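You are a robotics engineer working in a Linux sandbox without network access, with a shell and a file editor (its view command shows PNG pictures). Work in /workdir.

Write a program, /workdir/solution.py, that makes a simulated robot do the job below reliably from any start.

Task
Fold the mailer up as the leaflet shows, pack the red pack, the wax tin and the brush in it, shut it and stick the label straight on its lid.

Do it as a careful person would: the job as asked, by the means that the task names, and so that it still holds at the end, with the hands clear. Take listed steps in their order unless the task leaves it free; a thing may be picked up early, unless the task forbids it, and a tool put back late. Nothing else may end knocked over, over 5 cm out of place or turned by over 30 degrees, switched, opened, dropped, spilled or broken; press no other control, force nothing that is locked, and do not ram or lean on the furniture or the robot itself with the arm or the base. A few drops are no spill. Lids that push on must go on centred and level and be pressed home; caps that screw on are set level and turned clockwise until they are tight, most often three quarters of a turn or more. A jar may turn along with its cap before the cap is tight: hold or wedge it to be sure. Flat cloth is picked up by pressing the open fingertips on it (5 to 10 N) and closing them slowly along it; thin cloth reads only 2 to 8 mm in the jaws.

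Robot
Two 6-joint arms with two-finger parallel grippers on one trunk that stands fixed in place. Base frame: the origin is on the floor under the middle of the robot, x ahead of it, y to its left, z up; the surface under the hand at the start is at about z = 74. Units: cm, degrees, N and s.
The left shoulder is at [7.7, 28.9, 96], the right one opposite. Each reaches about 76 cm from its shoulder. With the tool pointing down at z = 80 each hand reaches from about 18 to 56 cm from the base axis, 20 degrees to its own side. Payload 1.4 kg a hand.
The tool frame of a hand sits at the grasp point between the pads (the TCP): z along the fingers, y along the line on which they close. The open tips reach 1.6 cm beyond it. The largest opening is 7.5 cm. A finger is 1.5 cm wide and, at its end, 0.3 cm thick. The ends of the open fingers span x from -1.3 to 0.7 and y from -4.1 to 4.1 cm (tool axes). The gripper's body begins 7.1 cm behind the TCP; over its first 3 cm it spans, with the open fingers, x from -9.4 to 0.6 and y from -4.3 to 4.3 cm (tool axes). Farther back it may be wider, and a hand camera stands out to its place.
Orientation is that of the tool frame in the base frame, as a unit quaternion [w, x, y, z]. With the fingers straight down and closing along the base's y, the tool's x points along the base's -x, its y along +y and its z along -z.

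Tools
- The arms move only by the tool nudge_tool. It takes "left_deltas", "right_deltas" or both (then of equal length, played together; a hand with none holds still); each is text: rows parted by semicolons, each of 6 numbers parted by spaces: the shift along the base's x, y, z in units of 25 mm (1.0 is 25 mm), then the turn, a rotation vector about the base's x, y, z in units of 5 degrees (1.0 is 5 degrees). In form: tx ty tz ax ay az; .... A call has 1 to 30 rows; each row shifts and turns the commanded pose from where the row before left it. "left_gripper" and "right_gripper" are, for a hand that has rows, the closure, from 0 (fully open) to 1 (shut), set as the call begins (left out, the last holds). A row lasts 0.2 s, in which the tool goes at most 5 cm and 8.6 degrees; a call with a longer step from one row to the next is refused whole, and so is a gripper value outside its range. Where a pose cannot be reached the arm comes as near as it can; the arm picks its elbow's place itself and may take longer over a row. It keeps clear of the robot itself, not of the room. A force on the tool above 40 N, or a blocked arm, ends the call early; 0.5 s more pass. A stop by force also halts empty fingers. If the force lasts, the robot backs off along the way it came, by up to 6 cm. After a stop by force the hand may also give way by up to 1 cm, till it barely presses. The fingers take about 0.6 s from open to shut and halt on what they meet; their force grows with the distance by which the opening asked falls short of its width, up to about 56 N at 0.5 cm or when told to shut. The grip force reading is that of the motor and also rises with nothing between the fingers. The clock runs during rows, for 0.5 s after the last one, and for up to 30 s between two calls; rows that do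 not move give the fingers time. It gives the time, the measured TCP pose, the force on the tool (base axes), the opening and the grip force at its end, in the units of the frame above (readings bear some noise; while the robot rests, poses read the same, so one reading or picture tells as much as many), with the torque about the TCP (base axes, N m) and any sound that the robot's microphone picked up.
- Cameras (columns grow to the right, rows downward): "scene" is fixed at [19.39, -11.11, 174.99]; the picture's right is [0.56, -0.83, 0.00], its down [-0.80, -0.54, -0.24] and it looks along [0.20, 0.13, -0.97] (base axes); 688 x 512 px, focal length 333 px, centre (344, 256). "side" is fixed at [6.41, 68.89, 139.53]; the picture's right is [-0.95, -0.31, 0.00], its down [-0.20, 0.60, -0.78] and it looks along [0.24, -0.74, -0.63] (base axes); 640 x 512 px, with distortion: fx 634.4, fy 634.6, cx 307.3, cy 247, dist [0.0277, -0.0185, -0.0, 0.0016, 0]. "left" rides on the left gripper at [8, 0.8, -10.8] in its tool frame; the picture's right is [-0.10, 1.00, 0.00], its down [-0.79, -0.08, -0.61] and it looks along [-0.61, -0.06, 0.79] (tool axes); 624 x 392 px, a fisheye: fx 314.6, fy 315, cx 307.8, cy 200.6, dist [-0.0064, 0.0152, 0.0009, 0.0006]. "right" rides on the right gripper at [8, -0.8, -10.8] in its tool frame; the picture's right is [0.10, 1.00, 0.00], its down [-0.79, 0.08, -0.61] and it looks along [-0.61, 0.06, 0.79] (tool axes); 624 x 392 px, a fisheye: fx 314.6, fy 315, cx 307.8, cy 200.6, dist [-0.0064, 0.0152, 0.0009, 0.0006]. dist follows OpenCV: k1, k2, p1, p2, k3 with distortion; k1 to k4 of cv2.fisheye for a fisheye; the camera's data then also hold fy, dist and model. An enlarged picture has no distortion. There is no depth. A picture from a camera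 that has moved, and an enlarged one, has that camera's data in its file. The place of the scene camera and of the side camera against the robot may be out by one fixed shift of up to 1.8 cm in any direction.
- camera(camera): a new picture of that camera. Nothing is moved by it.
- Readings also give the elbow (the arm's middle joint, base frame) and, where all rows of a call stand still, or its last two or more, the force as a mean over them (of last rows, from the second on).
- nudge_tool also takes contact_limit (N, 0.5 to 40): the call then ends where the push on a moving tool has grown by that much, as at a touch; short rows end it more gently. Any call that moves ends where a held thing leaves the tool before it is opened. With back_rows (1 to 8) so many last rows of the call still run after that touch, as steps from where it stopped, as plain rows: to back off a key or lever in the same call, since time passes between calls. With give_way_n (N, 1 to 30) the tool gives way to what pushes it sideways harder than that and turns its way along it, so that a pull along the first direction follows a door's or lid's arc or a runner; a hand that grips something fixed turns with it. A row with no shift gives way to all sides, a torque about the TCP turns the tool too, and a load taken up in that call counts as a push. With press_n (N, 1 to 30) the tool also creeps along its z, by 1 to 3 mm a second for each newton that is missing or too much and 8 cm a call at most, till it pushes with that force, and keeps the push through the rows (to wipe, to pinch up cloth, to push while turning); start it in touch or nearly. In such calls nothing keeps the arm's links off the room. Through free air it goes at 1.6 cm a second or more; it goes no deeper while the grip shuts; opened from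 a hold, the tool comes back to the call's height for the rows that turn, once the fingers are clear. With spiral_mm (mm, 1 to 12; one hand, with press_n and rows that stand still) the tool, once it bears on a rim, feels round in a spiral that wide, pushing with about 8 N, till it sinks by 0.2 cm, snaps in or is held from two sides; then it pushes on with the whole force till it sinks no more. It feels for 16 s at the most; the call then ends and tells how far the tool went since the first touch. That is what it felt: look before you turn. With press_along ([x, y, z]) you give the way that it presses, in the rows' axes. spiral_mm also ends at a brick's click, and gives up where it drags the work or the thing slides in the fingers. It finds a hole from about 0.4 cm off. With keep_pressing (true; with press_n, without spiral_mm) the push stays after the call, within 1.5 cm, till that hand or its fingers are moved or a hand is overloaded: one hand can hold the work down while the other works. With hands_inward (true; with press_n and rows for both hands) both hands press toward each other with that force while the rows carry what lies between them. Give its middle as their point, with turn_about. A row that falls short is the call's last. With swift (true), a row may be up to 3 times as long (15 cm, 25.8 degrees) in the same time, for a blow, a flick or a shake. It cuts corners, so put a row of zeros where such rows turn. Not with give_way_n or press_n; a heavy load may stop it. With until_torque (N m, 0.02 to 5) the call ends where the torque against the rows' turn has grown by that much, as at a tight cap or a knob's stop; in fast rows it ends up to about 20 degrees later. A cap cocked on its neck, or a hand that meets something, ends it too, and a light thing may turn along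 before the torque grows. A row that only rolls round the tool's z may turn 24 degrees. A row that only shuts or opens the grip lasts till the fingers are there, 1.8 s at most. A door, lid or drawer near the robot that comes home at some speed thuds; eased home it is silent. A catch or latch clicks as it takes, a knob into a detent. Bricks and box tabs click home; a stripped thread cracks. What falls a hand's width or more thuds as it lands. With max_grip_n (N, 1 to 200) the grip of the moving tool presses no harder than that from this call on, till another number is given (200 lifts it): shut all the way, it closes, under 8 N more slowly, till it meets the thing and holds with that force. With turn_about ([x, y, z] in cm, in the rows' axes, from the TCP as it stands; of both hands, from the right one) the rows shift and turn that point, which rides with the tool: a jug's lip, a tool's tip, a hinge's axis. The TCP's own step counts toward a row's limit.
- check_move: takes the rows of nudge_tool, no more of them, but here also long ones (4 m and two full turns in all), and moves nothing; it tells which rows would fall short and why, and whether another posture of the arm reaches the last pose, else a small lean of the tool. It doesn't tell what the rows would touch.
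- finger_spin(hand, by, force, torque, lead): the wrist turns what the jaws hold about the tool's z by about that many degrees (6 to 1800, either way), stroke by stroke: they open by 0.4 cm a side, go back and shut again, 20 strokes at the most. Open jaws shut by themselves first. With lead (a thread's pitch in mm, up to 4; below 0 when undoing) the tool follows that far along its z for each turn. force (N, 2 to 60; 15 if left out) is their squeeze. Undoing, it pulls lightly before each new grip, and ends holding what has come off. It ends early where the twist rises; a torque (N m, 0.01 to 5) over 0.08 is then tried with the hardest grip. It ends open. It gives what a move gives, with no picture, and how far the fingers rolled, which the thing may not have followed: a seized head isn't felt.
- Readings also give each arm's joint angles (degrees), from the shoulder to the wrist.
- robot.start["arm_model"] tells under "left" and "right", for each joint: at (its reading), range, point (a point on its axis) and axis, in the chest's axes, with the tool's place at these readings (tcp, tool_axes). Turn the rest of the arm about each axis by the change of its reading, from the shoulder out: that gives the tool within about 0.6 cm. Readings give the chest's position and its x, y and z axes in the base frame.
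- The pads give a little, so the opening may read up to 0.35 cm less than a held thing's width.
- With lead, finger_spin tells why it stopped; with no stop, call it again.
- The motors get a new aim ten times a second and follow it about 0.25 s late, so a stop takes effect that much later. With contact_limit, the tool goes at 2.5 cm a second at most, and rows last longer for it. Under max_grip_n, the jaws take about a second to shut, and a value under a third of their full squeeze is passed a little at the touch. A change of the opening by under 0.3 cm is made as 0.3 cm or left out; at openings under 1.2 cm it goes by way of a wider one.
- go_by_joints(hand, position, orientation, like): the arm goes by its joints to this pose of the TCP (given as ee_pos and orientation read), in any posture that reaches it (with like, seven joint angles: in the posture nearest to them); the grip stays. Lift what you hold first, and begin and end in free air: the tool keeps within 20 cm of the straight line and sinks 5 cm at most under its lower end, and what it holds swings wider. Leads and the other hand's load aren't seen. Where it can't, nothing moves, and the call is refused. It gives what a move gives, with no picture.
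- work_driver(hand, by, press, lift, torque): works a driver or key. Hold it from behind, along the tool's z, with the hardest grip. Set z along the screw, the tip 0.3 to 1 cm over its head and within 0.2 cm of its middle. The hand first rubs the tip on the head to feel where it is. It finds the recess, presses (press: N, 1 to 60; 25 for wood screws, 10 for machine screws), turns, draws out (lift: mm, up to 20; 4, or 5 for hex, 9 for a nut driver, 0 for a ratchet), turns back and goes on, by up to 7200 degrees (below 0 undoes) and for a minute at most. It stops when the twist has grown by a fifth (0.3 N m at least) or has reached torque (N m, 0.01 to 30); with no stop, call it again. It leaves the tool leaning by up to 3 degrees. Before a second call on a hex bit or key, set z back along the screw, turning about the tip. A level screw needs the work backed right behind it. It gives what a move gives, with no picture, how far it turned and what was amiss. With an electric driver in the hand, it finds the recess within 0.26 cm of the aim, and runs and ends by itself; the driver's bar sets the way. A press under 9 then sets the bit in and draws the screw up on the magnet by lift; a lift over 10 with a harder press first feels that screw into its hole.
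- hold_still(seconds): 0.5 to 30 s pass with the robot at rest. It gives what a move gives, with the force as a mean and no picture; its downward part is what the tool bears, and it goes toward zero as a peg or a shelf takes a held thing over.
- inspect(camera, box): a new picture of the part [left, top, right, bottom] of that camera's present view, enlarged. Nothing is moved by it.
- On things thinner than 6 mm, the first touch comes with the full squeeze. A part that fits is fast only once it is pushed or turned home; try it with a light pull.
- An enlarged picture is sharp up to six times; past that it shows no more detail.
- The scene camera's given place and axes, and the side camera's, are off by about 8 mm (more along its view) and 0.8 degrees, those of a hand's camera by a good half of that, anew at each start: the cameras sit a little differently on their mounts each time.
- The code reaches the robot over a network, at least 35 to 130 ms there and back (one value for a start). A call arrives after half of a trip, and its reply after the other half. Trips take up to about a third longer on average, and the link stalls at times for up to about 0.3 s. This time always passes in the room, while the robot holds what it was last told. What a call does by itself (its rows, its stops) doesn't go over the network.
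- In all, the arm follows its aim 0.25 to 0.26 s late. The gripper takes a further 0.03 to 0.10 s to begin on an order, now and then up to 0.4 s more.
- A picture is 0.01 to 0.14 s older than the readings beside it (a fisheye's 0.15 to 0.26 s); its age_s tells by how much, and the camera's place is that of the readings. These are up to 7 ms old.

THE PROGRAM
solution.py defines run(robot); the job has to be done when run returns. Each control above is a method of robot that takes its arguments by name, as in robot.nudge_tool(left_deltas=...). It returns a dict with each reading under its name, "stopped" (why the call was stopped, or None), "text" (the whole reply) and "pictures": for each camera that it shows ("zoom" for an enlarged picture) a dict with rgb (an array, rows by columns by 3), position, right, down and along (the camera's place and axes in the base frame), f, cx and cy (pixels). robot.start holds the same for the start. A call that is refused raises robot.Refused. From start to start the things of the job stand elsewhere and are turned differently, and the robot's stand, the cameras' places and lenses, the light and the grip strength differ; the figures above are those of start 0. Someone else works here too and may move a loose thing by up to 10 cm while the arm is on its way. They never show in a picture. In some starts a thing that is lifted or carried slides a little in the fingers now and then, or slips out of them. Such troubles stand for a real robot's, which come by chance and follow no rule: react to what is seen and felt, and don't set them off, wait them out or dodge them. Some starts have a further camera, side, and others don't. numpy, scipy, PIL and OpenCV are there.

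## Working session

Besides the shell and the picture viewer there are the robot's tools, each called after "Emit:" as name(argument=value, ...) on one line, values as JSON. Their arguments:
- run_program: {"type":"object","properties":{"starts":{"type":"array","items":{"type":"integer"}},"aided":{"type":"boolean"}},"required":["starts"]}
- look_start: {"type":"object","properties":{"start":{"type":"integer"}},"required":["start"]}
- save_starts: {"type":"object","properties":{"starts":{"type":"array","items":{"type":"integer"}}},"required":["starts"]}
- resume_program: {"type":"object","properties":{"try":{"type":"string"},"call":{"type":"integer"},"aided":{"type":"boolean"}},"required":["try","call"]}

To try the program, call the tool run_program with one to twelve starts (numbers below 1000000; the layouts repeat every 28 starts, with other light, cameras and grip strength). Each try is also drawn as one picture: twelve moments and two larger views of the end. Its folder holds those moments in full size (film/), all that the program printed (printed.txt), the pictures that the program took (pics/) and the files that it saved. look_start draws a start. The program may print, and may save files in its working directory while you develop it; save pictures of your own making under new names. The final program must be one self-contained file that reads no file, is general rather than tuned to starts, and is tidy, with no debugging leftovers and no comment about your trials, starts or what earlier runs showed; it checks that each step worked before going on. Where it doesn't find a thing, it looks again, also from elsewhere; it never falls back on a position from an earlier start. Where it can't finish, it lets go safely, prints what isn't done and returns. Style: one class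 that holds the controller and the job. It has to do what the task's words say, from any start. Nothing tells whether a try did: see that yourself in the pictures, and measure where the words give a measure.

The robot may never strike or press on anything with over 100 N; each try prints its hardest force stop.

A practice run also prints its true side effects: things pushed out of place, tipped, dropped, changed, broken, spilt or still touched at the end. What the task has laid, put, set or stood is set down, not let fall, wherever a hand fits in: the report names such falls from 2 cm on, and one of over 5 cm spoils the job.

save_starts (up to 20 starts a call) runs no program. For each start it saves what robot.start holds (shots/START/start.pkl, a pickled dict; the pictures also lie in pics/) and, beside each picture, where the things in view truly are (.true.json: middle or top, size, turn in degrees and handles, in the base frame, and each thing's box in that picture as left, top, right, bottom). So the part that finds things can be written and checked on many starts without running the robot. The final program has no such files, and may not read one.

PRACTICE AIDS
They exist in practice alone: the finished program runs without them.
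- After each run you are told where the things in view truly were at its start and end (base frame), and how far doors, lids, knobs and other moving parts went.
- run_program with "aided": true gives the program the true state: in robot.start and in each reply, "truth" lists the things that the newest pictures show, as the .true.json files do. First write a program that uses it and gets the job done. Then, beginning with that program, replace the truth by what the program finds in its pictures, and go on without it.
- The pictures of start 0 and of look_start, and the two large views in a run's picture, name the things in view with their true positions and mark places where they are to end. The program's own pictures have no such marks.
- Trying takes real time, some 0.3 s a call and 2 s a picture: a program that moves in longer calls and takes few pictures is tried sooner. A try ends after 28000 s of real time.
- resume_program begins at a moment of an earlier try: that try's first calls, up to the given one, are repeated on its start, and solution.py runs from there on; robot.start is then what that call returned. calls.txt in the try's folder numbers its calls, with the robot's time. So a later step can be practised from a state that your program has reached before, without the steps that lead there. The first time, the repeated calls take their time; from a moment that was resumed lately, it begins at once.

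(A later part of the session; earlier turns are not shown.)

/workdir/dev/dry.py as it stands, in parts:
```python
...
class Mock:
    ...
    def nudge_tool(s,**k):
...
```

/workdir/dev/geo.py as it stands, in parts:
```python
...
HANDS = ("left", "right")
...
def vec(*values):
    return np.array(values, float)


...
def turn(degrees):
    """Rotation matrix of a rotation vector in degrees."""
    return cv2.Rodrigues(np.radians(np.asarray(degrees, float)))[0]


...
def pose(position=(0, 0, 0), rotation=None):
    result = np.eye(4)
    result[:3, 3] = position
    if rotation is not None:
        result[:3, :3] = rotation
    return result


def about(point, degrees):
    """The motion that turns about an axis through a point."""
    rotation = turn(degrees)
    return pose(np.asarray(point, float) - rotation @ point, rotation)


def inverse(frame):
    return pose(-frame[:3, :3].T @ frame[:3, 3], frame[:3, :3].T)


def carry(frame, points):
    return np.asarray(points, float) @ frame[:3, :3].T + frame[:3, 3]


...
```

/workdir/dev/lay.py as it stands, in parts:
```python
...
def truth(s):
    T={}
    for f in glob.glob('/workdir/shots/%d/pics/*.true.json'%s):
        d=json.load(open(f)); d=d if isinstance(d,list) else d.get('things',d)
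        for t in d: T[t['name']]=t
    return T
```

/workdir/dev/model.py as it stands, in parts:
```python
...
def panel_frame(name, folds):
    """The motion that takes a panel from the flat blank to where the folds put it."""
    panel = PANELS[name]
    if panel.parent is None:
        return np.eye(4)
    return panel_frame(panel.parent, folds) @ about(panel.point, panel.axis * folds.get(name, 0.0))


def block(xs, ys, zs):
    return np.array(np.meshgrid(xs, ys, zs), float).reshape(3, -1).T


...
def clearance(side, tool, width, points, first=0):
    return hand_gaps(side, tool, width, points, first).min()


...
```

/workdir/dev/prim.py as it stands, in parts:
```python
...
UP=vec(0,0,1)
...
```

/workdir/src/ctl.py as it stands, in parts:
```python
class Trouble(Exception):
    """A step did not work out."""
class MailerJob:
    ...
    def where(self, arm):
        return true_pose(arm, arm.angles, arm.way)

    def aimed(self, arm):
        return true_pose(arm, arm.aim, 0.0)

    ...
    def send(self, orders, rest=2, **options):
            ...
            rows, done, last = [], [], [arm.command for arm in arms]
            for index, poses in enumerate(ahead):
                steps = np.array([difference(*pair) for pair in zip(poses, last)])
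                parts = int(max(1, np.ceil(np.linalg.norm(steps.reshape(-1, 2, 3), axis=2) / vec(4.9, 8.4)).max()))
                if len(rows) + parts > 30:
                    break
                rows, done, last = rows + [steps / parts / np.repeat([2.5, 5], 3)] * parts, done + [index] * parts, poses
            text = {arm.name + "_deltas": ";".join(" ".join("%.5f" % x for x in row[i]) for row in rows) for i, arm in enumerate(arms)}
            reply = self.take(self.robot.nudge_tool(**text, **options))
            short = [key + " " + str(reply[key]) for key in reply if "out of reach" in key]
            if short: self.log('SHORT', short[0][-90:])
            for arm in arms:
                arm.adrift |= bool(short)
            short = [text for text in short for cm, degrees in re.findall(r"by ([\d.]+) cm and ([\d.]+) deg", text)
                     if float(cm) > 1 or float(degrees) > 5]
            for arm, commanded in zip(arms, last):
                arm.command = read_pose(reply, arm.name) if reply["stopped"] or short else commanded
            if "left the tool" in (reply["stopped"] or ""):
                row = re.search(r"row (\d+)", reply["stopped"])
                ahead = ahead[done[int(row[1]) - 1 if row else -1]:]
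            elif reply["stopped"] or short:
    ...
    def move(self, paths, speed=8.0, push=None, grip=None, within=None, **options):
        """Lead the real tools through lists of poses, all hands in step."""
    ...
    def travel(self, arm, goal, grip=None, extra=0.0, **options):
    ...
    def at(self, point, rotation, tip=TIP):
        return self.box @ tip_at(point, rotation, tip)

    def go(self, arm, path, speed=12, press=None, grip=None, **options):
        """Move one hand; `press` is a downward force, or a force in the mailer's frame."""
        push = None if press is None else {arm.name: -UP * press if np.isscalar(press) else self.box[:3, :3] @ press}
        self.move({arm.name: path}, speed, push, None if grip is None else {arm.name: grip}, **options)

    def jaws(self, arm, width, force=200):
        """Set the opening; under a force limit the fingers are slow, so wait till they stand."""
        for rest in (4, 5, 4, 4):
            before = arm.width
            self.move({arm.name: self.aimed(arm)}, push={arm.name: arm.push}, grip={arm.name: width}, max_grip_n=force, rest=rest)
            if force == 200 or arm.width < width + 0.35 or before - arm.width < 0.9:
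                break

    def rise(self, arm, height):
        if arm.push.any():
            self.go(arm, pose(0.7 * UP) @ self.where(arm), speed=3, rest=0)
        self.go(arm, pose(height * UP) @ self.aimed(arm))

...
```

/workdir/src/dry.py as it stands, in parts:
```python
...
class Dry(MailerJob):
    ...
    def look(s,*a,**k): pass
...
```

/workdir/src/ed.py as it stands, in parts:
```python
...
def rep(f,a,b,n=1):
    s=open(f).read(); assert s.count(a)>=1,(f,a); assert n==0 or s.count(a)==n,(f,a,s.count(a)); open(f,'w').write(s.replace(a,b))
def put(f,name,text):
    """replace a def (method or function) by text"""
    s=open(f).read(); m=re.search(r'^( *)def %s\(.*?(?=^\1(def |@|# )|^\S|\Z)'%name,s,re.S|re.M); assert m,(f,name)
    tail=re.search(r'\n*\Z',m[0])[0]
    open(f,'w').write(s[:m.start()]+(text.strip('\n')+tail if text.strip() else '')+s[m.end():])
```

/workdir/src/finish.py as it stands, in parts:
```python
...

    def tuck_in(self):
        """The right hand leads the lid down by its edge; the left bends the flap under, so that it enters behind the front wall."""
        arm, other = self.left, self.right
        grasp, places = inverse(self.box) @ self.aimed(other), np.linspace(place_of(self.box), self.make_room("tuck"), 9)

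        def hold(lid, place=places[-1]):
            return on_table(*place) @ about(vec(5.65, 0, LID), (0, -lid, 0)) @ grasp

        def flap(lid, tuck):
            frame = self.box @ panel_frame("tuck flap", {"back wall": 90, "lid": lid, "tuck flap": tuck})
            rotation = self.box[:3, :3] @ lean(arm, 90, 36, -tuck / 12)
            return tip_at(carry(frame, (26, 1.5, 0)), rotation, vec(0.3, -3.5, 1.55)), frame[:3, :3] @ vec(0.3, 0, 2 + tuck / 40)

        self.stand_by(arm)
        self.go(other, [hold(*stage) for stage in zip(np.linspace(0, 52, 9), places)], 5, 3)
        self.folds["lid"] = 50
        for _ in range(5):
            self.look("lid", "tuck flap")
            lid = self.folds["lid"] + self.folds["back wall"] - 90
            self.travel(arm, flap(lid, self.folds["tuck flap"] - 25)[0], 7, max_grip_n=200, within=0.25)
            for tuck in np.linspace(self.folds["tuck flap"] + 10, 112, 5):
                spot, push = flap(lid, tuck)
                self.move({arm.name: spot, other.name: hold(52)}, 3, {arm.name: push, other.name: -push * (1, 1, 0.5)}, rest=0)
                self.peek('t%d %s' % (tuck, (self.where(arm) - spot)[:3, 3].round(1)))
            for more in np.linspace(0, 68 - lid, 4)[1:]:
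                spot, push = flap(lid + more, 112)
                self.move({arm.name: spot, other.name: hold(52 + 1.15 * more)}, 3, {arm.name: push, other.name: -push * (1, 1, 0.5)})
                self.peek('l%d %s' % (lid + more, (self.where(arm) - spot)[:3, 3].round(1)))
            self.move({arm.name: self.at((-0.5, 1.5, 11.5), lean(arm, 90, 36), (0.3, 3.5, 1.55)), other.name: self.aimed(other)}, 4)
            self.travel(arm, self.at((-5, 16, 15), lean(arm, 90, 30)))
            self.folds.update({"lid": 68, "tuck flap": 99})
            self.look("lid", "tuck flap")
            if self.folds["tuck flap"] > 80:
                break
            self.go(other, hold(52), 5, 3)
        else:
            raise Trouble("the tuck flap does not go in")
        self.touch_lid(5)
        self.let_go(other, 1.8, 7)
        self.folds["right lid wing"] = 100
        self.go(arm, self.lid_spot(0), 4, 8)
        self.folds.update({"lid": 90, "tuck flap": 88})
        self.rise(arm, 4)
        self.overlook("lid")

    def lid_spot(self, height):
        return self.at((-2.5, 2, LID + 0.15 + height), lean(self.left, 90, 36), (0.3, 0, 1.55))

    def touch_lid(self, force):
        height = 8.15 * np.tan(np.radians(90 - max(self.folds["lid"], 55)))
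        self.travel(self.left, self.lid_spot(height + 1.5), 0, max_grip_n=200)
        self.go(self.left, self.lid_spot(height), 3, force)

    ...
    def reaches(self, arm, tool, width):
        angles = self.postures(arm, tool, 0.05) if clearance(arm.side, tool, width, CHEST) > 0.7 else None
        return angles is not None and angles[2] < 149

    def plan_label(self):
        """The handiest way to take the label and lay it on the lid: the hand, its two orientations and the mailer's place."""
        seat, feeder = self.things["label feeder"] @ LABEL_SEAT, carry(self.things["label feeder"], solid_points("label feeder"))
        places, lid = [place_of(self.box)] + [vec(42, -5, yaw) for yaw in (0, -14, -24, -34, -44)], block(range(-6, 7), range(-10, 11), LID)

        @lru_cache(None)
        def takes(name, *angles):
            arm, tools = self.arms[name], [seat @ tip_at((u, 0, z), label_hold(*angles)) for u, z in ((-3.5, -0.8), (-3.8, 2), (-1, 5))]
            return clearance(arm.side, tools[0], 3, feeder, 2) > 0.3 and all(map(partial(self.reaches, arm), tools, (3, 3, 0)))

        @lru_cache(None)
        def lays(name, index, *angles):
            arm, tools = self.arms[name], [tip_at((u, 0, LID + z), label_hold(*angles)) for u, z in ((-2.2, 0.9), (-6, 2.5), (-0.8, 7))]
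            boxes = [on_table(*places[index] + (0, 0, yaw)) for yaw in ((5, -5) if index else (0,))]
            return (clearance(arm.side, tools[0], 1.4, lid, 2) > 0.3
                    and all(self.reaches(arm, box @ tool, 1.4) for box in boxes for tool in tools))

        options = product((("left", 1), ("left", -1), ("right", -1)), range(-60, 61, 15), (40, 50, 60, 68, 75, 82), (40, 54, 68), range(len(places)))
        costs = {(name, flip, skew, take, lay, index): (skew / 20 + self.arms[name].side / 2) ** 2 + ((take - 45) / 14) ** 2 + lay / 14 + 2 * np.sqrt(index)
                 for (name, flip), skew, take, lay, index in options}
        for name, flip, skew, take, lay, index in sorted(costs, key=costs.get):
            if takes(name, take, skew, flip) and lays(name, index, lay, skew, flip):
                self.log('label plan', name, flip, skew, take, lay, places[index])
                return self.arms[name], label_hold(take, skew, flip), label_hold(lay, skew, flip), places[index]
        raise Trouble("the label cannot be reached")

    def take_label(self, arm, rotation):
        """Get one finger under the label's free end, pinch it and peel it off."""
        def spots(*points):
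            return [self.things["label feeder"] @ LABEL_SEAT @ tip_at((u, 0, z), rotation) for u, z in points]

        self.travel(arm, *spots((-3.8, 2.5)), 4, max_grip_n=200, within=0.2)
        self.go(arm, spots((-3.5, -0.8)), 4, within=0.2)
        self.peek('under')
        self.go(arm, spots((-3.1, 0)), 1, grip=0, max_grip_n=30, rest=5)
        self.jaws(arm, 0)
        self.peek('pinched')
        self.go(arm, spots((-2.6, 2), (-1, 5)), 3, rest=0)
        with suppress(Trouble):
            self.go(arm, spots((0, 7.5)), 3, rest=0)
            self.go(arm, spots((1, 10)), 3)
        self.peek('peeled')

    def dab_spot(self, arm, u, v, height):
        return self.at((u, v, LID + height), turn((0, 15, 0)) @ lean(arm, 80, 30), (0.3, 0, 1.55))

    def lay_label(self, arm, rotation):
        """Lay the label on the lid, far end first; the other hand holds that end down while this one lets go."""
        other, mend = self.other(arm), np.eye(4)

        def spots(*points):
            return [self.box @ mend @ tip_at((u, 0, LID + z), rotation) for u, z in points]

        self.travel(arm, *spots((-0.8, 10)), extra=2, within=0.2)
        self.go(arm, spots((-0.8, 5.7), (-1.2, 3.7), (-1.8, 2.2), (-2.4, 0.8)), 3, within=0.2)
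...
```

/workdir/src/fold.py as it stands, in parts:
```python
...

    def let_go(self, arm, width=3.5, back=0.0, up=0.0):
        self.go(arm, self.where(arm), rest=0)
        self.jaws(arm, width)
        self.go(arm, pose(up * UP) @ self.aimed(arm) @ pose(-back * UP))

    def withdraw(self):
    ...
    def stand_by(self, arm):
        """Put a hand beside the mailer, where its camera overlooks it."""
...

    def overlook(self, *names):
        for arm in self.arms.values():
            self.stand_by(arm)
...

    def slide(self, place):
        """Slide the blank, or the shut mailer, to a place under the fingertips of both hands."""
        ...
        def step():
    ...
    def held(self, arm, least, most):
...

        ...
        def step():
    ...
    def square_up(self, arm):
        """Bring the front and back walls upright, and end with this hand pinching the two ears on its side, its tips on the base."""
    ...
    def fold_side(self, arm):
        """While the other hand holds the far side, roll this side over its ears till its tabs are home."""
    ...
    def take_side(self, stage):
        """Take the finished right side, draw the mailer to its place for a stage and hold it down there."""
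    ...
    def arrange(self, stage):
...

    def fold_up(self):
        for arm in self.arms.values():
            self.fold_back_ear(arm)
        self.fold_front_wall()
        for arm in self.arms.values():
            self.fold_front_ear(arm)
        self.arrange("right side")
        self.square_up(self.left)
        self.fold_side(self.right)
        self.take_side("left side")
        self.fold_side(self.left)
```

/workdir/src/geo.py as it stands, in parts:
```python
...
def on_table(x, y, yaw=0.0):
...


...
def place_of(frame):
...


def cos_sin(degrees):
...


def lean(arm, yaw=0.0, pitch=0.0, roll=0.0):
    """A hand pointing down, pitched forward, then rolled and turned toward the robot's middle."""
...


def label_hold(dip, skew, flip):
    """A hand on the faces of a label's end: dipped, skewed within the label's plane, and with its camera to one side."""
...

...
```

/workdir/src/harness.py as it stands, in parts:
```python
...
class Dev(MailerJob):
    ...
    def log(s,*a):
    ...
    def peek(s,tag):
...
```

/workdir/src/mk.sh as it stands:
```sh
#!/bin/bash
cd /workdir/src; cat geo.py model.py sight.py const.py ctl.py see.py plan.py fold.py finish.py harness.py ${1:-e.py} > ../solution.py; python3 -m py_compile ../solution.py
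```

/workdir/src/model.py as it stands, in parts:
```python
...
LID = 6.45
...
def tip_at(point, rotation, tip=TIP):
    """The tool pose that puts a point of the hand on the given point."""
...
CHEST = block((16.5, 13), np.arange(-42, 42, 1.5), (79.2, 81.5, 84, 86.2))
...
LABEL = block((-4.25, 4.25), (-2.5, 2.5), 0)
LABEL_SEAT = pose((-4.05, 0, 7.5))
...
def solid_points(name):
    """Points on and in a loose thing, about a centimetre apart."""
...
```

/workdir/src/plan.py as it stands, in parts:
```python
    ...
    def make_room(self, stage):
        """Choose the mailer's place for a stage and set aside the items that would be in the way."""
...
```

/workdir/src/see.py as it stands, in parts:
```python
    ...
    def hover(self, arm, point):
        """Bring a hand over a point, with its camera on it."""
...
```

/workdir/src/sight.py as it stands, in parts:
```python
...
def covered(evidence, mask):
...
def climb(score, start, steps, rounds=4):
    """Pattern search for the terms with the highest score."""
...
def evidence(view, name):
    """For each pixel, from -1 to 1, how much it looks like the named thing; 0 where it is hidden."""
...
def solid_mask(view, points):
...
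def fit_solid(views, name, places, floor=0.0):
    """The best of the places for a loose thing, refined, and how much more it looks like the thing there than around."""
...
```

View /workdir/tmp/a.png

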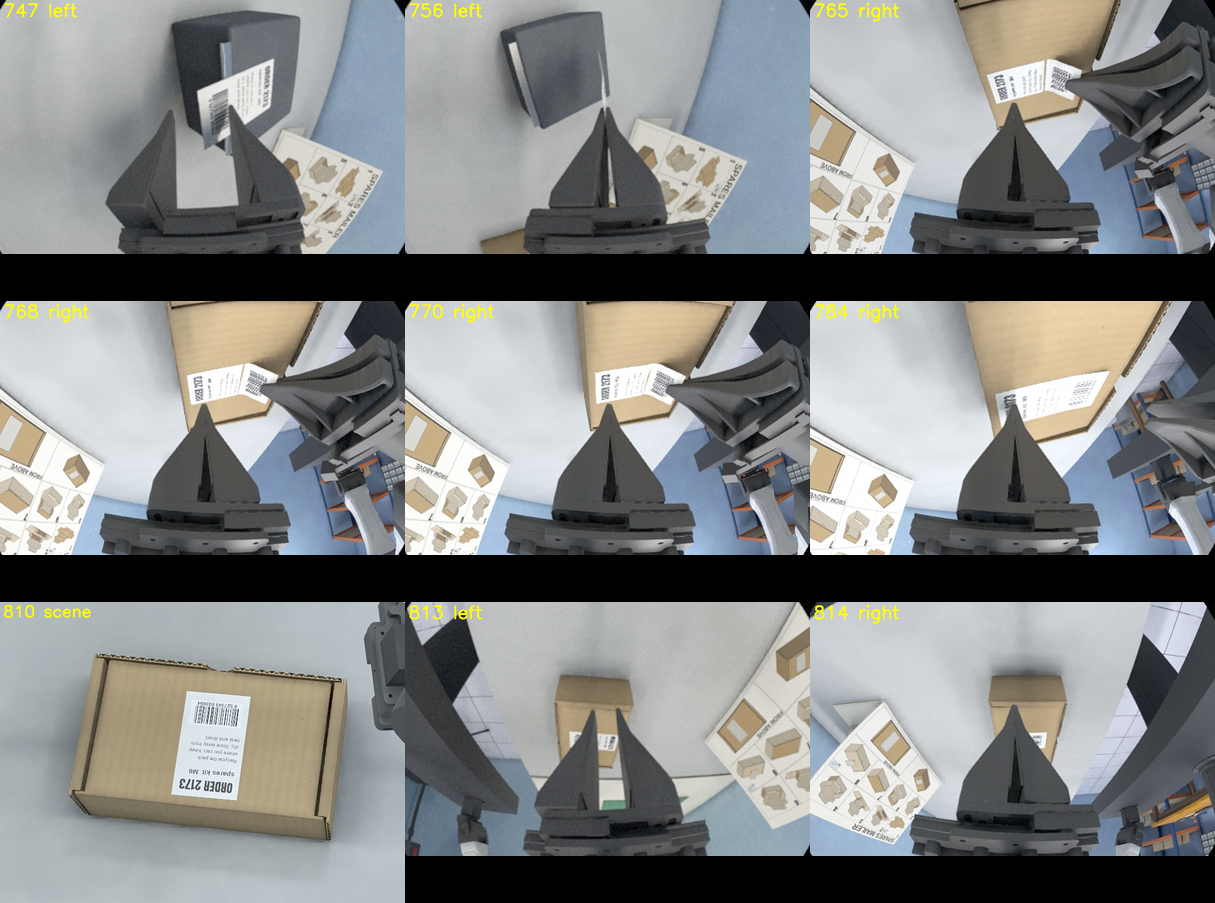

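```bash
cd /workdir/src; cat model.py; grep -n "^def \|^[A-Z_]* = " geo.py; sed -n '/^def lean/,/^$/p;/^def tip_at/,/^$/p;/^def about/,/^$/p' geo.py; cat ed.py; cat t6.py dry.py t12.py
```

```text
UP = vec(0, 0, 1)
CARD = 0.3
LID = 6.45
TIP = vec(-0.25, 0, 1.55)
FINGER_ENDS = np.array([(0.52, -3.9, 1.43), (0.52, 3.9, 1.43)])


def tip_at(point, rotation, tip=TIP):
    """The tool pose that puts a point of the hand on the given point."""
    return pose(np.asarray(point, float) - rotation @ tip, rotation)


def mailer_panels():
    """The blank in its own frame (x toward the lid, y to the left): parent, hinge and outline of each panel.

    The base's hinge is its rear edge, about which the lid's weight can tip it up.
    """
    panels = {}

    def add(name, parent, out, distance, outline):
        out = vec(*out, 0)
        panels[name] = SimpleNamespace(parent=parent, out=out, axis=np.cross(out, UP), point=out * distance + UP * CARD / 2,
                                       outline=np.array(outline, float), length=(np.array(outline) @ out[:2]).max() - distance)

    def whole(half):
        return half + [(x, -y) for x, y in half[::-1]]

    add("base", None, (-1, 0), -5.65, whole([(-5.65, 9.82), (5.65, 9.82)]))
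    add("front wall", "base", (-1, 0), 5.65, whole([(-10.9, 0.3), (-11.3, 0.9), (-11.9, 1.15), (-11.9, 9.5), (-5.65, 9.5)]))
    add("back wall", "base", (1, 0), 5.65, whole([(5.65, 9.5), (11.95, 9.5)]))
    add("lid", "back wall", (1, 0), 11.95, whole([(11.95, 8.7), (22.6, 8.7)]))
    add("tuck flap", "lid", (1, 0), 22.6, whole([(22.6, 8.15), (26, 8.15), (27.1, 7.85), (27.95, 7.05), (28.3, 5.9)]))
    for hand, side in zip(HANDS, (1, -1)):
        ear = np.array([(5.95, 9.5), (5.95, 14.2), (6.3, 14.65), (10.2, 14.65), (11.5, 12.3), (11.75, 9.5)])
        for name, parent, distance, outline in (
                ("front ear", "front wall", 9.5, ear * (-1, 1)), ("back ear", "back wall", 9.5, ear),
                ("outer wall", "base", 9.82, [(-5.75, 9.82), (-5.75, 16.13), (5.75, 16.13), (5.75, 9.82)]),
                ("wall top", hand + " outer wall", 16.13, [(-5.35, 16.13), (-5.32, 16.8), (5.32, 16.8), (5.35, 16.13)]),
                ("inner wall", hand + " wall top", 16.8, [(-5.32, 16.8), (-5.05, 22.8), (5.05, 22.8), (5.32, 16.8)]),
                ("lid wing", "lid", 8.7, [(12.2, 8.7), (12.5, 10.3), (13.4, 11.7), (14.7, 12.9), (16.6, 14), (20.2, 14), (21.9, 8.7)])):
            add(hand + " " + name, parent, (0, side), distance, np.multiply(outline, (1, side)))
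    return panels


PANELS = mailer_panels()


@lru_cache(4096)
def hinge_motion(name, angle):
    return about(PANELS[name].point, PANELS[name].axis * angle)


def panel_frame(name, folds):
    """The motion that takes a panel from the flat blank to where the folds put it."""
    return np.eye(4) if name is None else panel_frame(PANELS[name].parent, folds) @ hinge_motion(name, folds.get(name, 0.0))


def beside(panel, along, distance, height):
    """A point at some distance outside a panel's hinge."""
    return np.r_[(panel.point + panel.out * distance)[:2] + along, height]


def block(xs, ys, zs):
    return np.array(np.meshgrid(xs, ys, zs), float).reshape(3, -1).T


@lru_cache(None)
def panel_points(name, step=0.7):
    """Points all over a panel of the flat blank."""
    outline = PANELS[name].outline
    rim = [np.linspace(a, b, int(np.linalg.norm(b - a) / step) + 2) for a, b in zip(outline, np.roll(outline, 1, 0))]
    grid = block(*(np.arange(low, high, 1.5 * step) for low, high in zip(outline.min(0), outline.max(0))), 0)[:, :2]
    inner = [p for p in grid if cv2.pointPolygonTest(outline.astype(np.float32), tuple(p), False) > 0]
    return np.insert(np.vstack(rim + inner), 2, CARD / 2, 1)


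@lru_cache(None)
def hand_parts(side, width):
    """Convex pieces of a hand in its tool frame; the first two are the fingertips."""
    cuts = ((1.55, -1.0, 0.3), (0, -1.8, 0.6), (-3, -5.2, 1.6), (-5.5, -9.5, 2.4))
    parts = [np.vstack([block((heel, 0.5), (k * width / 2, k * (width / 2 + thick)), z) for z, heel, thick in pair])
             for pair in zip(cuts, cuts[1:]) for k in (1, -1)]
    parts += [block((-9.4, 0.6), (-4.3, 4.3), (-10.5, -5.5)), block((-7, -2), (-5.25 - width / 2, 0), (-7.5, -5)),
              block((-7.2, -1.6), (-2.8, 2.8), (-21, -10.5)), block((-2, 9), (-1.5, 1.5), (-13.5, -11.5)),
              block((7.5, 10.5), (0.8 * side - 1.5, 0.8 * side + 1.5), (-13.5, -10.5))]
    return [ConvexHull(part) for part in parts]


def hand_gaps(side, tool, width, points, first=0):
    """About how far each of the points is from the hand; below zero where it lies inside."""
    local = carry(inverse(tool), points)
    return np.min([(part.equations[:, :3] @ local.T + part.equations[:, 3:]).max(0) for part in hand_parts(side, round(width, 1))[first:]], 0)


def clearance(side, tool, width, points, first=0):
    return hand_gaps(side, tool, width, points, first).min()


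def hand_corners(side, tool, width, first=0):
    return carry(tool, np.vstack([part.points for part in hand_parts(side, round(width, 1))[first:]]))


def balls(points, radius=0.0):
    return np.c_[points, np.full(len(points), radius)]


def arm_balls(arm, angles):
    """Balls that cover the links from the shoulder to the wrist."""
    tool, places, axes = chain(arm, angles)
    wrist = carry(tool, (-4.4, 0, -16.6))
    return balls(np.vstack([np.linspace(places[1], places[2], 6), np.linspace(places[2], places[3], 8),
                            (places[3] + wrist) / 2, wrist - 5.5 * axes[4]]), 4.3)


def hand_balls(tool):
    """Balls that cover a hand."""
    return np.vstack([balls(carry(tool, block((-7, -2), (-4, 0, 3), -7.5)), 3.5), balls(carry(tool, block(-2, (-2, 2), -2)), 3.2),
                      balls(carry(tool, block((-4.4, 0, 3, 6, 9), 0, -12)), 2.8)])


def room(arm, angles, width, obstacles, first=0):
    """How far an arm at these angles is from the nearest of the obstacles, given as balls."""
    tool = true_pose(arm, angles, 0.0)
    links = arm_balls(arm, angles)[6:]
    gap = (cdist(links[:, :3], obstacles[:, :3]) - links[:, 3:] - obstacles[:, 3]).min()
    near = obstacles[np.linalg.norm(obstacles[:, :3] - carry(tool, (-1, 0, -9)), axis=1) - obstacles[:, 3] < 18]
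    if len(near):
        gap = min(gap, (hand_gaps(arm.side, tool, width, near[:, :3], first) - near[:, 3]).min())
    return min(gap, hand_corners(arm.side, tool, width, first)[:, 2].min() - TABLE, 4.0)


CHEST = block((16.5, 13), np.arange(-42, 42, 1.5), (79.2, 81.5, 84, 86.2))
ITEMS = ("red pack", "wax tin", "brush")
LABEL = block((-4.25, 4.25), (-2.5, 2.5), 0)
LABEL_SEAT = pose((-4.05, 0, 7.5))
# Corner points of the loose things, each in a frame on the table under its middle, and their foot's middle for the leaflet.
SOLIDS = {
    "red pack": block((-3.1, 3.1), (-2.25, 2.25), (0, 1.7)),
    "wax tin": np.array([(*2.5 * cos_sin(angle), z) for angle in range(0, 360, 20) for z in (0, 1.7)]),
    "brush": np.vstack([block((-3.5, 3.5), (-1.7, 1.7), (0, 1.0)), block((-3.1, 3.1), (-1.4, 1.4), 1.8)]),
    "label feeder": block((-5.9, 5.9), (-6, 6), (0, 7.5)),
    "leaflet": np.vstack([block(0, (-20, 20), 0), block(12, (-20, 20), 26.5)]),
}


@lru_cache(None)
def solid_points(name):
    """Points on and in a loose thing, about a centimetre apart."""
    corners = SOLIDS[name]
    if name == "leaflet":
        return np.linspace(np.linspace(*corners[:2], 25), np.linspace(*corners[2:], 25), 18).reshape(-1, 3)
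    grid = block(*(np.linspace(low, high, int(high - low) + 1) for low, high in zip(corners.min(0), corners.max(0))))
    faces = ConvexHull(corners).equations
    return np.vstack([corners, grid[np.abs((grid @ faces[:, :3].T + faces[:, 3]).max(1)) < 0.3]])
15:HANDS = ("left", "right")
16:TABLE = 74.0
17:JOINTS = [0, 1, 3, 4, 5, 6]
19:FRICTION = np.array([0.3, 1.18, 0.85, 0.78, 0.68, 0.6])
20:DROOP = np.array([0.0, -0.25, -0.1, -0.1, -0.05, 0.0])
21:PLAY = np.array([0.22, 0.06, 0.02, 0.05, 0.05, 0.06])
22:GAIN = np.radians([80.0, 80.0, 80.0, 10.0, 10.0, 10.0])
24:ERROR_MEAN = np.r_[0, 0.4, 0.2, np.zeros(9), 0.3, 0, 0.1, 0, -0.75, 0, 0.06, 0.03, 0.55, 1.15]
25:ERROR_SPREAD = np.r_[0.5, 0.8, 0.8, 2.5, 2.0, 3.0, [0.35] * 3, [0.3] * 3, 0.9, 0.3, 0.25, 0.15, 0.25, 0.05, 0.03, 0.04, 0.1, 0.2]
28:def vec(*values):
32:def unit(v):
37:def turn(degrees):
42:def turn_of(matrix):
46:def pose(position=(0, 0, 0), rotation=None):
54:def on_table(x, y, yaw=0.0):
58:def heading_of(vector):
62:def place_of(frame):
66:def cos_sin(degrees):
70:def lean(arm, yaw=0.0, pitch=0.0, roll=0.0):
75:def label_hold(dip, skew, flip):
80:def about(point, degrees):
86:def inverse(frame):
90:def carry(frame, points):
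94:def difference(a, b):
99:def shifted(frame, step):
103:def chain(arm, angles):
114:def weight_torques(arm, angles):
122:def true_pose(arm, angles, way, errors=None, load=None):
131:def solve(arm, goal, angles):
150:def make_arm(start, name):
162:def read_pose(reply, name):
167:def camera_pose(picture):
172:def project(picture, camera, points):
def lean(arm, yaw=0.0, pitch=0.0, roll=0.0):
    """A hand pointing down, pitched forward, then rolled and turned toward the robot's middle."""
    return turn((0, 0, -arm.side * yaw)) @ turn((-arm.side * roll, 0, 0)) @ turn((0, -pitch, 0)) @ np.diag([-1.0, 1, -1])

def about(point, degrees):
    """The motion that turns about an axis through a point."""
    rotation = turn(degrees)
    return pose(np.asarray(point, float) - rotation @ point, rotation)

import re
def rep(f,a,b,n=1):
    s=open(f).read(); assert s.count(a)>=1,(f,a); assert n==0 or s.count(a)==n,(f,a,s.count(a)); open(f,'w').write(s.replace(a,b))
def put(f,name,text):
    """replace a def (method or function) by text"""
    s=open(f).read(); m=re.search(r'^( *)def %s\(.*?(?=^\1(def |@|# )|^\S|\Z)'%name,s,re.S|re.M); assert m,(f,name)
    tail=re.search(r'\n*\Z',m[0])[0]
    open(f,'w').write(s[:m.start()]+(text.strip('\n')+tail if text.strip() else '')+s[m.end():])
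from dry import *
import dry
sys.path.append('/workdir/dev'); from lay import truth
fr=lambda t:on_table(*t['centre'][:2],t['yaw']+90)
print(np.allclose(label_hold(40,-15,-1),turn((0,40,0))@turn((0,0,-15))@turn((-90,0,0))@turn((0,-90,0))@np.diag([-1.,1,-1])))
def mk(n,fast):
    s=Dry(n,fast); T=truth(n);  s.box=fr(T['mailer']); s.things={k:fr(T[k]) for k in ITEMS if k in T}; s.things['label feeder']=fr(T['label'])@pose((4,0,0)); s.things['leaflet']=on_table(61,0,15); s.bare=GRID[...,0]>20; return s
if sys.argv[1]=='l':
  for n in range(28):
    s=mk(n,True); s.box=on_table(39,-3,0); s.log=lambda *a:print(n,a[1][0],*a[2:6],a[6][2],end=' | ')
    try: s.plan_label()
    except Trouble: print(n,'NONE',end=' | ')
else:
  s=mk(int(sys.argv[1]),False)
  s.view=lambda *a:None; s.scan=lambda a:[]; dry.find_thing=lambda v,n,a:s.things[n]; dry.find_label=lambda *a:np.zeros(3); dry.fit_solid=lambda v,n,p:(s.things[n],1)
  def look(*N):
    for n in N:
        if 'ear' in n or n=='front wall': s.folds[n]=min(s.folds[n]+40,90)
    if s.folds['back wall']<70: s.folds['back wall']=min(s.folds['back wall'],max(s.tops+[0])*.43 if s.tops and not N else 99)
    print(*N,place_of(s.box).round(),round(s.j3),round(s.gap,1),*np.round(s.tops),end=' | '); s.reset()
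  s.look=look; s.park(s.left); s.park(s.right)
  try:
    for f in (s.fold_up,s.pack,s.shut,s.label): f(); print(f.__name__,time.process_time())
  except Trouble as e:
    print('\n',e,[f.name for f in traceback.extract_tb(e.__traceback__)])
    for a in s.arms.values():
        ob=s.obstacles(a); T=s.aimed(a); g=hand_gaps(a.side,T,7.5,ob[:,:3])-ob[:,3]; print(a.aim.round(),T[:3,3],room(a,a.aim,7.5,ob),g.min(),ob[g.argmin()])
import sys,pickle,os; os.chdir('/workdir/tmp')
exec(open('/workdir/solution.py').read())
class Mock:
    class Refused(Exception): pass
    def __init__(s,n): s.start=pickle.load(open(f'/workdir/shots/{n}/start.pkl','rb'))
    def hold_still(s,seconds): return None
PL=block((16.5,14,11),np.arange(-42,42,1.5),(79.2,81.5,84,86.2))
class Dry(MailerJob):
    def __init__(s,n=11,fast=True):
        MailerJob.__init__(s,Mock(n)); s.fast=fast; s.reset()
    def reset(s): s.j3=0; s.gap=9; s.marg=99; s.tops=[]; s.path=[]
    def take(s,r): return r and MailerJob.take(s,r)
    def play(s,aims,push=None,grip=None,within=None,**k):
        for h,A in aims.items():
            a=s.arms[h]; a.aim=a.angles=A[-1]; a.width=max(0,(grip or {}).get(h,a.width)); a.push=(push or {}).get(h,np.zeros(3))
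            for q in A[:0:-2]:
                T=true_pose(a,q,0.); s.j3=max(s.j3,q[2]); s.gap=min(s.gap,clearance(a.side,T,a.width,PL)); s.path.append((h,T,a.width,q))
    def travel(s,a,goal,grip=None,*x,**k):
        if not s.fast: return MailerJob.travel(s,a,goal,grip,*x,**k)
        q=s.postures(a,goal)
        if q is None: raise Trouble('reach %s %s'%(a.name,goal[:3,3]))
        s.play({a.name:[a.aim,q]},grip=None if grip is None else {a.name:grip})
    def reach_of(s,*a): s.tops.append(MailerJob.reach_of(s,*a)); return s.tops[-1]
    def look(s,*a,**k): pass
    log=peek=held=look
from dry import *
import warnings; warnings.simplefilter('ignore')
s=Dry(3,False); s.__dict__.update(pickle.load(open('/workdir/runs/115_start3/state659.pkl','rb'))); s.left,s.right=s.arms.values()
print(np.allclose(lean(s.left,90,36,-10),turn((0,-10,0))@lean(s.left,90,36)), s.choose_place('tuck'), s.choose_place('lid'))
s.things={k:v for k,v in s.things.items() if k not in ITEMS}
s.tuck_in(); print('ok',s.j3,s.gap); print(np.array([p[3] for p in s.path if p[0]=='right'][:14:2]).round())
```

```bash
cd /workdir/src; sed -n '/^def label_hold/,/^$/p' geo.py; cat > p_.py <<'EOF'
from ed import *
put('finish.py','tuck_in','''
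    def tuck_in(self):
        """The right hand leads the lid down by its edge; the left bends the flap under, so that it enters behind the front wall."""
        arm, other = self.left, self.right
        grasp, places = inverse(self.box) @ self.aimed(other), np.linspace(place_of(self.box), self.make_room("tuck"), 9)

        def hold(lid, place=places[-1]):
            return on_table(*place) @ about(vec(5.65, 0, LID), (0, -lid, 0)) @ grasp

        def flap(lower, tuck):
            frame = self.box @ panel_frame("tuck flap", {"back wall": 90, "lid": self.folds["lid"] + self.folds["back wall"] - 90 + lower, "tuck flap": tuck})
            rotation = self.box[:3, :3] @ lean(arm, 90, 36, -tuck / 12)
            return tip_at(carry(frame, (26, 1.5, 0)), rotation, vec(0.3, -3.5, 1.55)), frame[:3, :3] @ vec(0.3, 0, 2 + tuck / 40)

        def bend(*lowered):
            self.go(other, hold(52), 5, 3)
            self.folds["lid"] = 50
            self.look("lid", "tuck flap")
            self.travel(arm, flap(0, self.folds["tuck flap"] - 25)[0], 7, max_grip_n=200, within=0.25)
            for lower, tuck in [*product([0], np.linspace(self.folds["tuck flap"] + 10, 112, 5)), *product(lowered, [112])]:
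                spot, push = flap(lower, tuck)
                self.move({arm.name: spot, other.name: hold(52 + 1.15 * lower)}, 3, {arm.name: push, other.name: -push * (1, 1, 0.5)}, rest=1)
                if tuck > 111: self.peek('l%d %s' % (lower, (self.where(arm) - spot)[:3, 3].round(1)))
            self.move({arm.name: self.at((-0.5, 1.5, 14.5 - lower / 6), lean(arm, 90, 36), (0.3, 3.5, 1.55)), other.name: self.aimed(other)}, 4)
            self.folds.update({"lid": self.folds["lid"] + lower, "tuck flap": 60 + 2 * lower})
            self.travel(arm, self.at((-5, 16, 15), lean(arm, 90, 30)))

        self.stand_by(arm)
        self.go(other, [hold(*stage) for stage in zip(np.linspace(0, 52, 9), places)], 5, 3)
        for lowered in [()] + [(6, 12, 18)] * 4:
            self.held(other, 0.38, 1.3)
            try:
                bend(*lowered)
                self.look("tuck flap")
            except Trouble:
                self.stand_by(arm)
                continue
            if lowered and self.folds["tuck flap"] > 82 and self.folds["base"] < 5:
                break
        else:
            raise Trouble("the tuck flap does not go in")
        self.folds["lid"] = 66
        self.touch_lid(5)
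        self.let_go(other, 1.8, 7)
        self.folds["right lid wing"] = 100
        self.go(arm, self.lid_spot(0), 4, 8)
        self.folds.update({"lid": 90, "tuck flap": 88})
        self.rise(arm, 4)
        self.overlook("lid")
''')
rep('finish.py','label_hold(take, skew, flip), label_hold(lay, skew, flip), places[index]','(take, skew, flip), (lay, skew, flip), places[index]')
rep('finish.py','((-2.2, 0.9), (-6, 2.5), (-0.8, 7))','((-2.8, 0.9), (-6, 2.5), (0, 7))')
rep('finish.py','def take_label(self, arm, rotation)','def take_label(self, arm, angles)')
rep('finish.py','tip_at((u, 0, z), rotation) for u, z in points]','tip_at((u, 0, z), label_hold(*angles)) for u, z in points]')
put('finish.py','lay_label','''
    def sight_label(self, arm, frame):
        """With this hand's camera over the lid's middle line, how far the label is from a frame, or None."""
        u = 3.5 + carry(inverse(self.box), frame[:3, 3])[0]
        for yaw, pitch, height in ((80, 12, 19), (60, 12, 20), (90, 22, 21), (40, 5, 23)):
            with suppress(Trouble):
                self.travel(arm, self.at((u, 0, LID + height), lean(arm, yaw, pitch), (8, 0, -10.8)), 0, max_grip_n=200)
                break
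        return find_label(self.view(arm.name), frame)

    def lay_label(self, arm, angles):
        """Set the label straight in the air and lay it on the lid, far end first; the other hand holds that end while this one lets go."""
        other, mend, slope = self.other(arm), np.eye(4), angles[0]

        def spots(*points):
            return [self.at((u, 0, LID + z), label_hold(*angles)) @ mend for u, z in points]

        arc = [vec(4.25, 0) + 7.3 * cos_sin(180 - angle) for angle in np.linspace(slope, 6, 5)]
        above = arc[0] + (0, 2.2)
        frame, tool = self.box @ pose((4.25, 0, LID + 2.2), turn((0, slope, 0))) @ pose((-4.25, 0, 0)), spots(above)[0]
        self.travel(arm, *spots(above + (0, 3)), extra=2)
        for _ in range(3):
            self.go(arm, spots(above), 4, within=0.15)
            miss = self.sight_label(other, frame)
            self.log('label', miss)
            self.peek('air')
            if miss is None:
                raise Trouble("the label did not come off the feeder")
            mend = inverse(tool) @ frame @ inverse(pose((*miss[:2], 0), turn((0, 0, miss[2])))) @ inverse(frame) @ tool @ mend
            if np.all(np.abs(miss) < (0.5, 0.8, 2.5)):
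                break
        self.go(arm, spots(above), 4, within=0.15)
        self.go(arm, spots(*arc), 3)
        self.travel(other, self.dab_spot(other, 3.1, 3), within=0.2)
        self.go(other, self.dab_spot(other, 3.1, 0), 3, 6)
        self.jaws(arm, 1.4)
        with suppress(Trouble):
            self.go(arm, spots((-4, 1.4), (-5.2, 1.8), (-6, 2.5)), 2)
            self.go(arm, spots((-8, 3.2)), 2)
        self.peek('left it')
        self.stand_by(arm)
        self.rise(other, 3)

    def rub_label(self, arm):
        self.look()
        self.travel(arm, self.dab_spot(arm, 2, 2), 0, max_grip_n=200)
        for u in (2, 0.6, -0.8, -2.2, -3.5):
            self.go(arm, self.dab_spot(arm, u, 1.2), rest=0)
            self.go(arm, self.dab_spot(arm, u, 0), 3, 6)
            self.rise(arm, 1)
''')
put('finish.py','dab_spot','''
    def dab_spot(self, arm, u, height):
        return self.at((u, 0, LID + height), turn((0, 15, 0)) @ lean(arm, 80, 30), (0.3, 0, 1.55))
''')
put('finish.py','label','''
    def sight_feeder(self):
        """Measure the feeder's place from close by; tells whether the label is still on it."""
        for _ in range(3):
            known = self.things["label feeder"]
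            self.hover(self.left, (known @ LABEL_SEAT)[:3, 3])
            view = self.view("left")
            self.things["label feeder"] = fit_solid([view], "label feeder", place_of(known) + block((0, -5, 5), (0, -5, 5), 0))[0]
            if np.linalg.norm((known - self.things["label feeder"])[:2, 3]) < 2:
                break
        return covered(evidence(view, "label"), solid_mask(view, carry(self.things["label feeder"] @ LABEL_SEAT, LABEL / 2 + (1.5, 0, 0)))) > 0

    def label(self):
        arm = self.left
        for _ in range(4):
            if not self.sight_feeder():
                break
            try:
                for _ in range(4):
                    arm, take, lay, place = self.plan_label()
                    if np.allclose(place, place_of(self.box)):
                        break
                    self.slide(place)
                self.stand_by(self.right)
                if arm is self.right:
                    self.travel(self.left, pose((16, 62, 102), lean(self.left, -60, 5)))
                self.take_label(arm, take)
                self.lay_label(arm, lay)
                break
            except Trouble:
                self.withdraw()
        self.retry(lambda: self.rub_label(self.other(arm)))
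        miss = self.sight_label(self.other(arm), self.box @ pose(LID * UP))
        self.log('label', miss)
        if miss is None or abs(miss[2]) > 6:
            raise Trouble("the label is not straight on the lid")
''')
put('sight.py','find_label','''
def find_label(view, frame):
    """How far the label, seen against the lid, is shifted and turned from the given frame, or None."""
    def score(place):
        points = carry(frame @ pose((*place[:2], 0), turn((0, 0, place[2]))), LABEL)
        return -covered(view.card, solid_mask(view, points))

    place, best = climb(score, np.zeros(3), (0.6, 0.6, 6), 5)
    return place if best > 0.45 * solid_mask(view, carry(frame, LABEL)).sum() and np.abs(place[:2]).max() < 3 else None
''')
rep('fold.py','''    def let_go(self''','''    def retry(self, step, tries=3):
        """Repeat a step that checks itself till it runs through."""
        for left in range(tries)[::-1]:
            try:
                return step()
            except Trouble:
                if not left:
                    raise
                self.withdraw()
                self.look()

    def let_go(self''')
rep('fold.py','''        self.arrange("right side")
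        self.square_up(self.left)
        self.fold_side(self.right)
        self.take_side("left side")
        self.fold_side(self.left)''','''        self.retry(self.fold_right_side, 4)
        self.retry(self.fold_left_side)''')
rep('fold.py','''    def fold_up(self):''','''    def fold_right_side(self):
        if self.folds["right outer wall"] < 20:
            self.arrange("right side")
        self.square_up(self.left)
        self.fold_side(self.right)

    def fold_left_side(self):
        self.take_side("left side")
        self.fold_side(self.left)

    def fold_up(self):''')
rep('ctl.py','''            reply = self.take(self.robot.nudge_tool(**text, **options))
''','''            try:
                reply = self.take(self.robot.nudge_tool(**text, **options))
            except self.robot.Refused as refusal:
                reply = {**self.reply, "stopped": str(refusal)}
''')
EOF
python3 p_.py; ./mk.sh; python3 t6.py l; cat > t13.py <<'EOF'
from dry import *
sys.path.append('/workdir/dev'); from lay import truth
for n in range(28):
    T=truth(n); print(n,T['label']['centre'][:2],T['label']['yaw']+90,end=' | ')
EOF
python3 t13.py
```

```text
def label_hold(dip, skew, flip):
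    """A hand on the faces of a label's end: dipped, skewed within the label's plane, and with its camera to one side."""
    return turn((0, dip, 0)) @ turn((0, 0, skew)) @ turn((90 * flip, 0, 0)) @ turn((0, 90, 0))

True
0 r -1 30 40 54 0.0 | 1 r -1 15 40 40 0.0 | 2 l 1 0 60 40 0.0 | 3 l 1 0 50 40 0.0 | 4 l -1 -15 40 40 -24.0 | 5 l -1 -15 40 40 -24.0 | 6 l 1 -15 40 40 0.0 | 7 l 1 -15 60 40 0.0 | 8 r -1 30 50 54 0.0 | 9 NONE | 10 l -1 -15 40 40 -24.0 | 11 l 1 -15 68 40 0.0 | 12 l 1 -15 40 40 0.0 | 13 l 1 -15 40 40 0.0 | 14 l 1 -30 68 40 0.0 | 15 l 1 -15 60 40 0.0 | 16 l 1 0 50 40 0.0 | 17 l 1 0 50 40 0.0 | 18 r -1 15 40 40 0.0 | 19 l -1 -15 40 40 -24.0 | 20 l 1 -15 50 40 0.0 | 21 l 1 -15 40 40 0.0 | 22 l 1 0 68 40 0.0 | 23 r -1 45 60 68 0.0 | 24 l 1 -15 50 40 0.0 | 25 l -1 -15 40 40 -24.0 | 26 l 1 0 40 40 0.0 | 27 r -1 15 40 40 0.0 | 0 [38.3, 32.6] 2.0 | 1 [43.6, 18.7] 0.0 | 2 [39.7, 36.9] 29.0 | 3 [43.4, 37.8] 25.0 | 4 [44.7, 39.6] -34.0 | 5 [34.2, 45.2] 3.0 | 6 [54.4, 32.4] 17.0 | 7 [43.2, 36.7] 23.0 | 8 [33.0, 30.7] -1.0 | 9 [25.2, 37.0] 20.0 | 10 [33.6, 40.3] -17.0 | 11 [39.4, 39.2] 3.0 | 12 [54.4, 34.5] 17.0 | 13 [56.5, 32.0] 36.0 | 14 [32.1, 49.1] 33.0 | 15 [42.4, 31.6] -5.0 | 16 [43.7, 33.6] 21.0 | 17 [46.1, 45.8] -2.0 | 18 [39.9, 27.7] 35.0 | 19 [26.1, 44.2] 5.0 | 20 [47.8, 43.6] 9.0 | 21 [49.2, 37.7] -7.0 | 22 [38.3, 40.2] -2.0 | 23 [29.0, 35.7] 11.0 | 24 [48.5, 38.0] 32.0 | 25 [40.8, 32.8] -23.0 | 26 [53.6, 35.7] -19.0 | 27 [40.6, 26.7] 18.0 | 
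```

```bash
cd /workdir/src; cat > t13.py <<'EOF'
from dry import *
sys.path.append('/workdir/dev'); from lay import truth
fr=lambda t:on_table(*t['centre'][:2],t['yaw']+90)
for n in (9,23):
  s=Dry(n); T=truth(n); F=fr(T['label'])@pose((4,0,0)); seat=F@LABEL_SEAT; feeder=carry(F,solid_points('label feeder')); lid=block(range(-6, 7), range(-10, 11), LID)
  for name,flip in product(HANDS,(1,-1)):
    arm=s.arms[name]
    for skew in range(-90,91,15):
      ok=[]
      for dip in (0,15,30,40,50,60,68,75,82,90):
        tools=[seat @ tip_at((u, 0, z), label_hold(dip,skew,flip)) for u, z in ((-3.5, -0.8), (-3.8, 2), (-1, 5))]
        if clearance(arm.side, tools[0], 3, feeder, 2) > 0.3 and all(map(partial(s.reaches, arm), tools, (3, 3, 0))): ok.append((dip,round(float(min(clearance(arm.side,t,3,CHEST) for t in tools)),1)))
      if ok:
        L=[]
        for yaw in (40,25,10,0,-14,-24,-34,-44):
          for dip in (25,40,54,68):
            tools=[tip_at((u, 0, LID + z), label_hold(dip,skew,flip)) for u, z in ((-2.8, 0.9), (-6, 2.5), (0, 7))]
            if clearance(arm.side, tools[0], 1.4, lid, 2) > 0.3 and all(s.reaches(arm,on_table(42,-5,yaw)@t,1.4) for t in tools): L.append((yaw,dip))
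        print(n,name,flip,skew,ok,L)
EOF
python3 t13.py
```

```text
9 left -1 30 [(90, 1.7)] [(-34, 40), (-34, 68), (-44, 40), (-44, 54), (-44, 68)]
23 left 1 -30 [(82, 1.1), (90, 1.9)] [(40, 40), (40, 54), (40, 68), (25, 40), (25, 54), (25, 68), (10, 40), (10, 54), (10, 68), (0, 40), (0, 54), (0, 68), (-14, 40), (-14, 54), (-14, 68), (-24, 40), (-24, 54), (-24, 68), (-34, 40), (-34, 54), (-34, 68), (-44, 40), (-44, 54), (-44, 68)]
23 left 1 -15 [(90, 2.2)] [(40, 25), (40, 40), (40, 54), (40, 68), (25, 25), (25, 40), (25, 54), (25, 68), (10, 25), (10, 40), (10, 54), (10, 68), (0, 25), (0, 40), (0, 54), (0, 68), (-14, 25), (-14, 40), (-14, 54), (-14, 68), (-24, 25), (-24, 40), (-24, 54), (-24, 68), (-34, 40), (-34, 54), (-34, 68), (-44, 40), (-44, 54), (-44, 68)]
23 left 1 0 [(90, 2.5)] [(25, 25), (25, 40), (25, 54), (25, 68), (10, 25), (10, 40), (10, 54), (10, 68), (0, 25), (0, 40), (0, 54), (0, 68), (-14, 25), (-14, 40), (-14, 54), (-14, 68), (-24, 25), (-24, 40), (-24, 54), (-24, 68), (-34, 25), (-34, 40), (-34, 54), (-34, 68)]
23 left 1 15 [(90, 2.8)] [(10, 40), (0, 40), (0, 54), (-14, 40), (-14, 54), (-14, 68), (-24, 40), (-24, 54), (-24, 68), (-34, 40), (-34, 54), (-34, 68)]
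23 left -1 -30 [(68, 0.9)] [(-14, 54), (-14, 68), (-24, 54), (-24, 68), (-34, 54), (-34, 68), (-44, 54), (-44, 68)]
23 left -1 -15 [(82, 2.6), (90, 3.2)] [(-14, 40), (-24, 40), (-24, 54), (-24, 68), (-34, 40), (-34, 54), (-34, 68), (-44, 40), (-44, 54), (-44, 68)]
23 left -1 0 [(90, 3.5)] [(-14, 25), (-24, 40), (-24, 54), (-24, 68), (-34, 40), (-34, 54), (-34, 68), (-44, 40), (-44, 54), (-44, 68)]
23 left -1 15 [(90, 3.6)] [(-24, 25), (-34, 25), (-34, 40), (-34, 54), (-34, 68), (-44, 40), (-44, 54), (-44, 68)]
23 left -1 30 [(90, 4.4)] [(-34, 40), (-34, 68), (-44, 40), (-44, 54), (-44, 68)]
23 right -1 45 [(60, 0.9), (68, 1.9)] [(25, 54), (25, 68), (10, 68), (0, 68), (-14, 68), (-24, 54), (-24, 68), (-34, 40), (-34, 54), (-34, 68), (-44, 40), (-44, 54), (-44, 68)]
23 right -1 60 [(60, 1.2)] [(25, 68), (10, 68), (0, 68), (-44, 68)]
```

```bash
cd /workdir; ls shots/9/pics; python3 -c "
import cv2,glob
ims=[cv2.resize(cv2.imread(f),(640,480)) for f in sorted(glob.glob('shots/9/pics/*s[ci]*.png'))]
cv2.imwrite('tmp/a.png',cv2.hconcat(ims))"
```

```text
000_left.json
000_left.png
000_left.true.json
000_right.json
000_right.png
000_right.true.json
000_scene.json
000_scene.png
000_scene.true.json
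000_side.json
000_side.png
000_side.true.json
```

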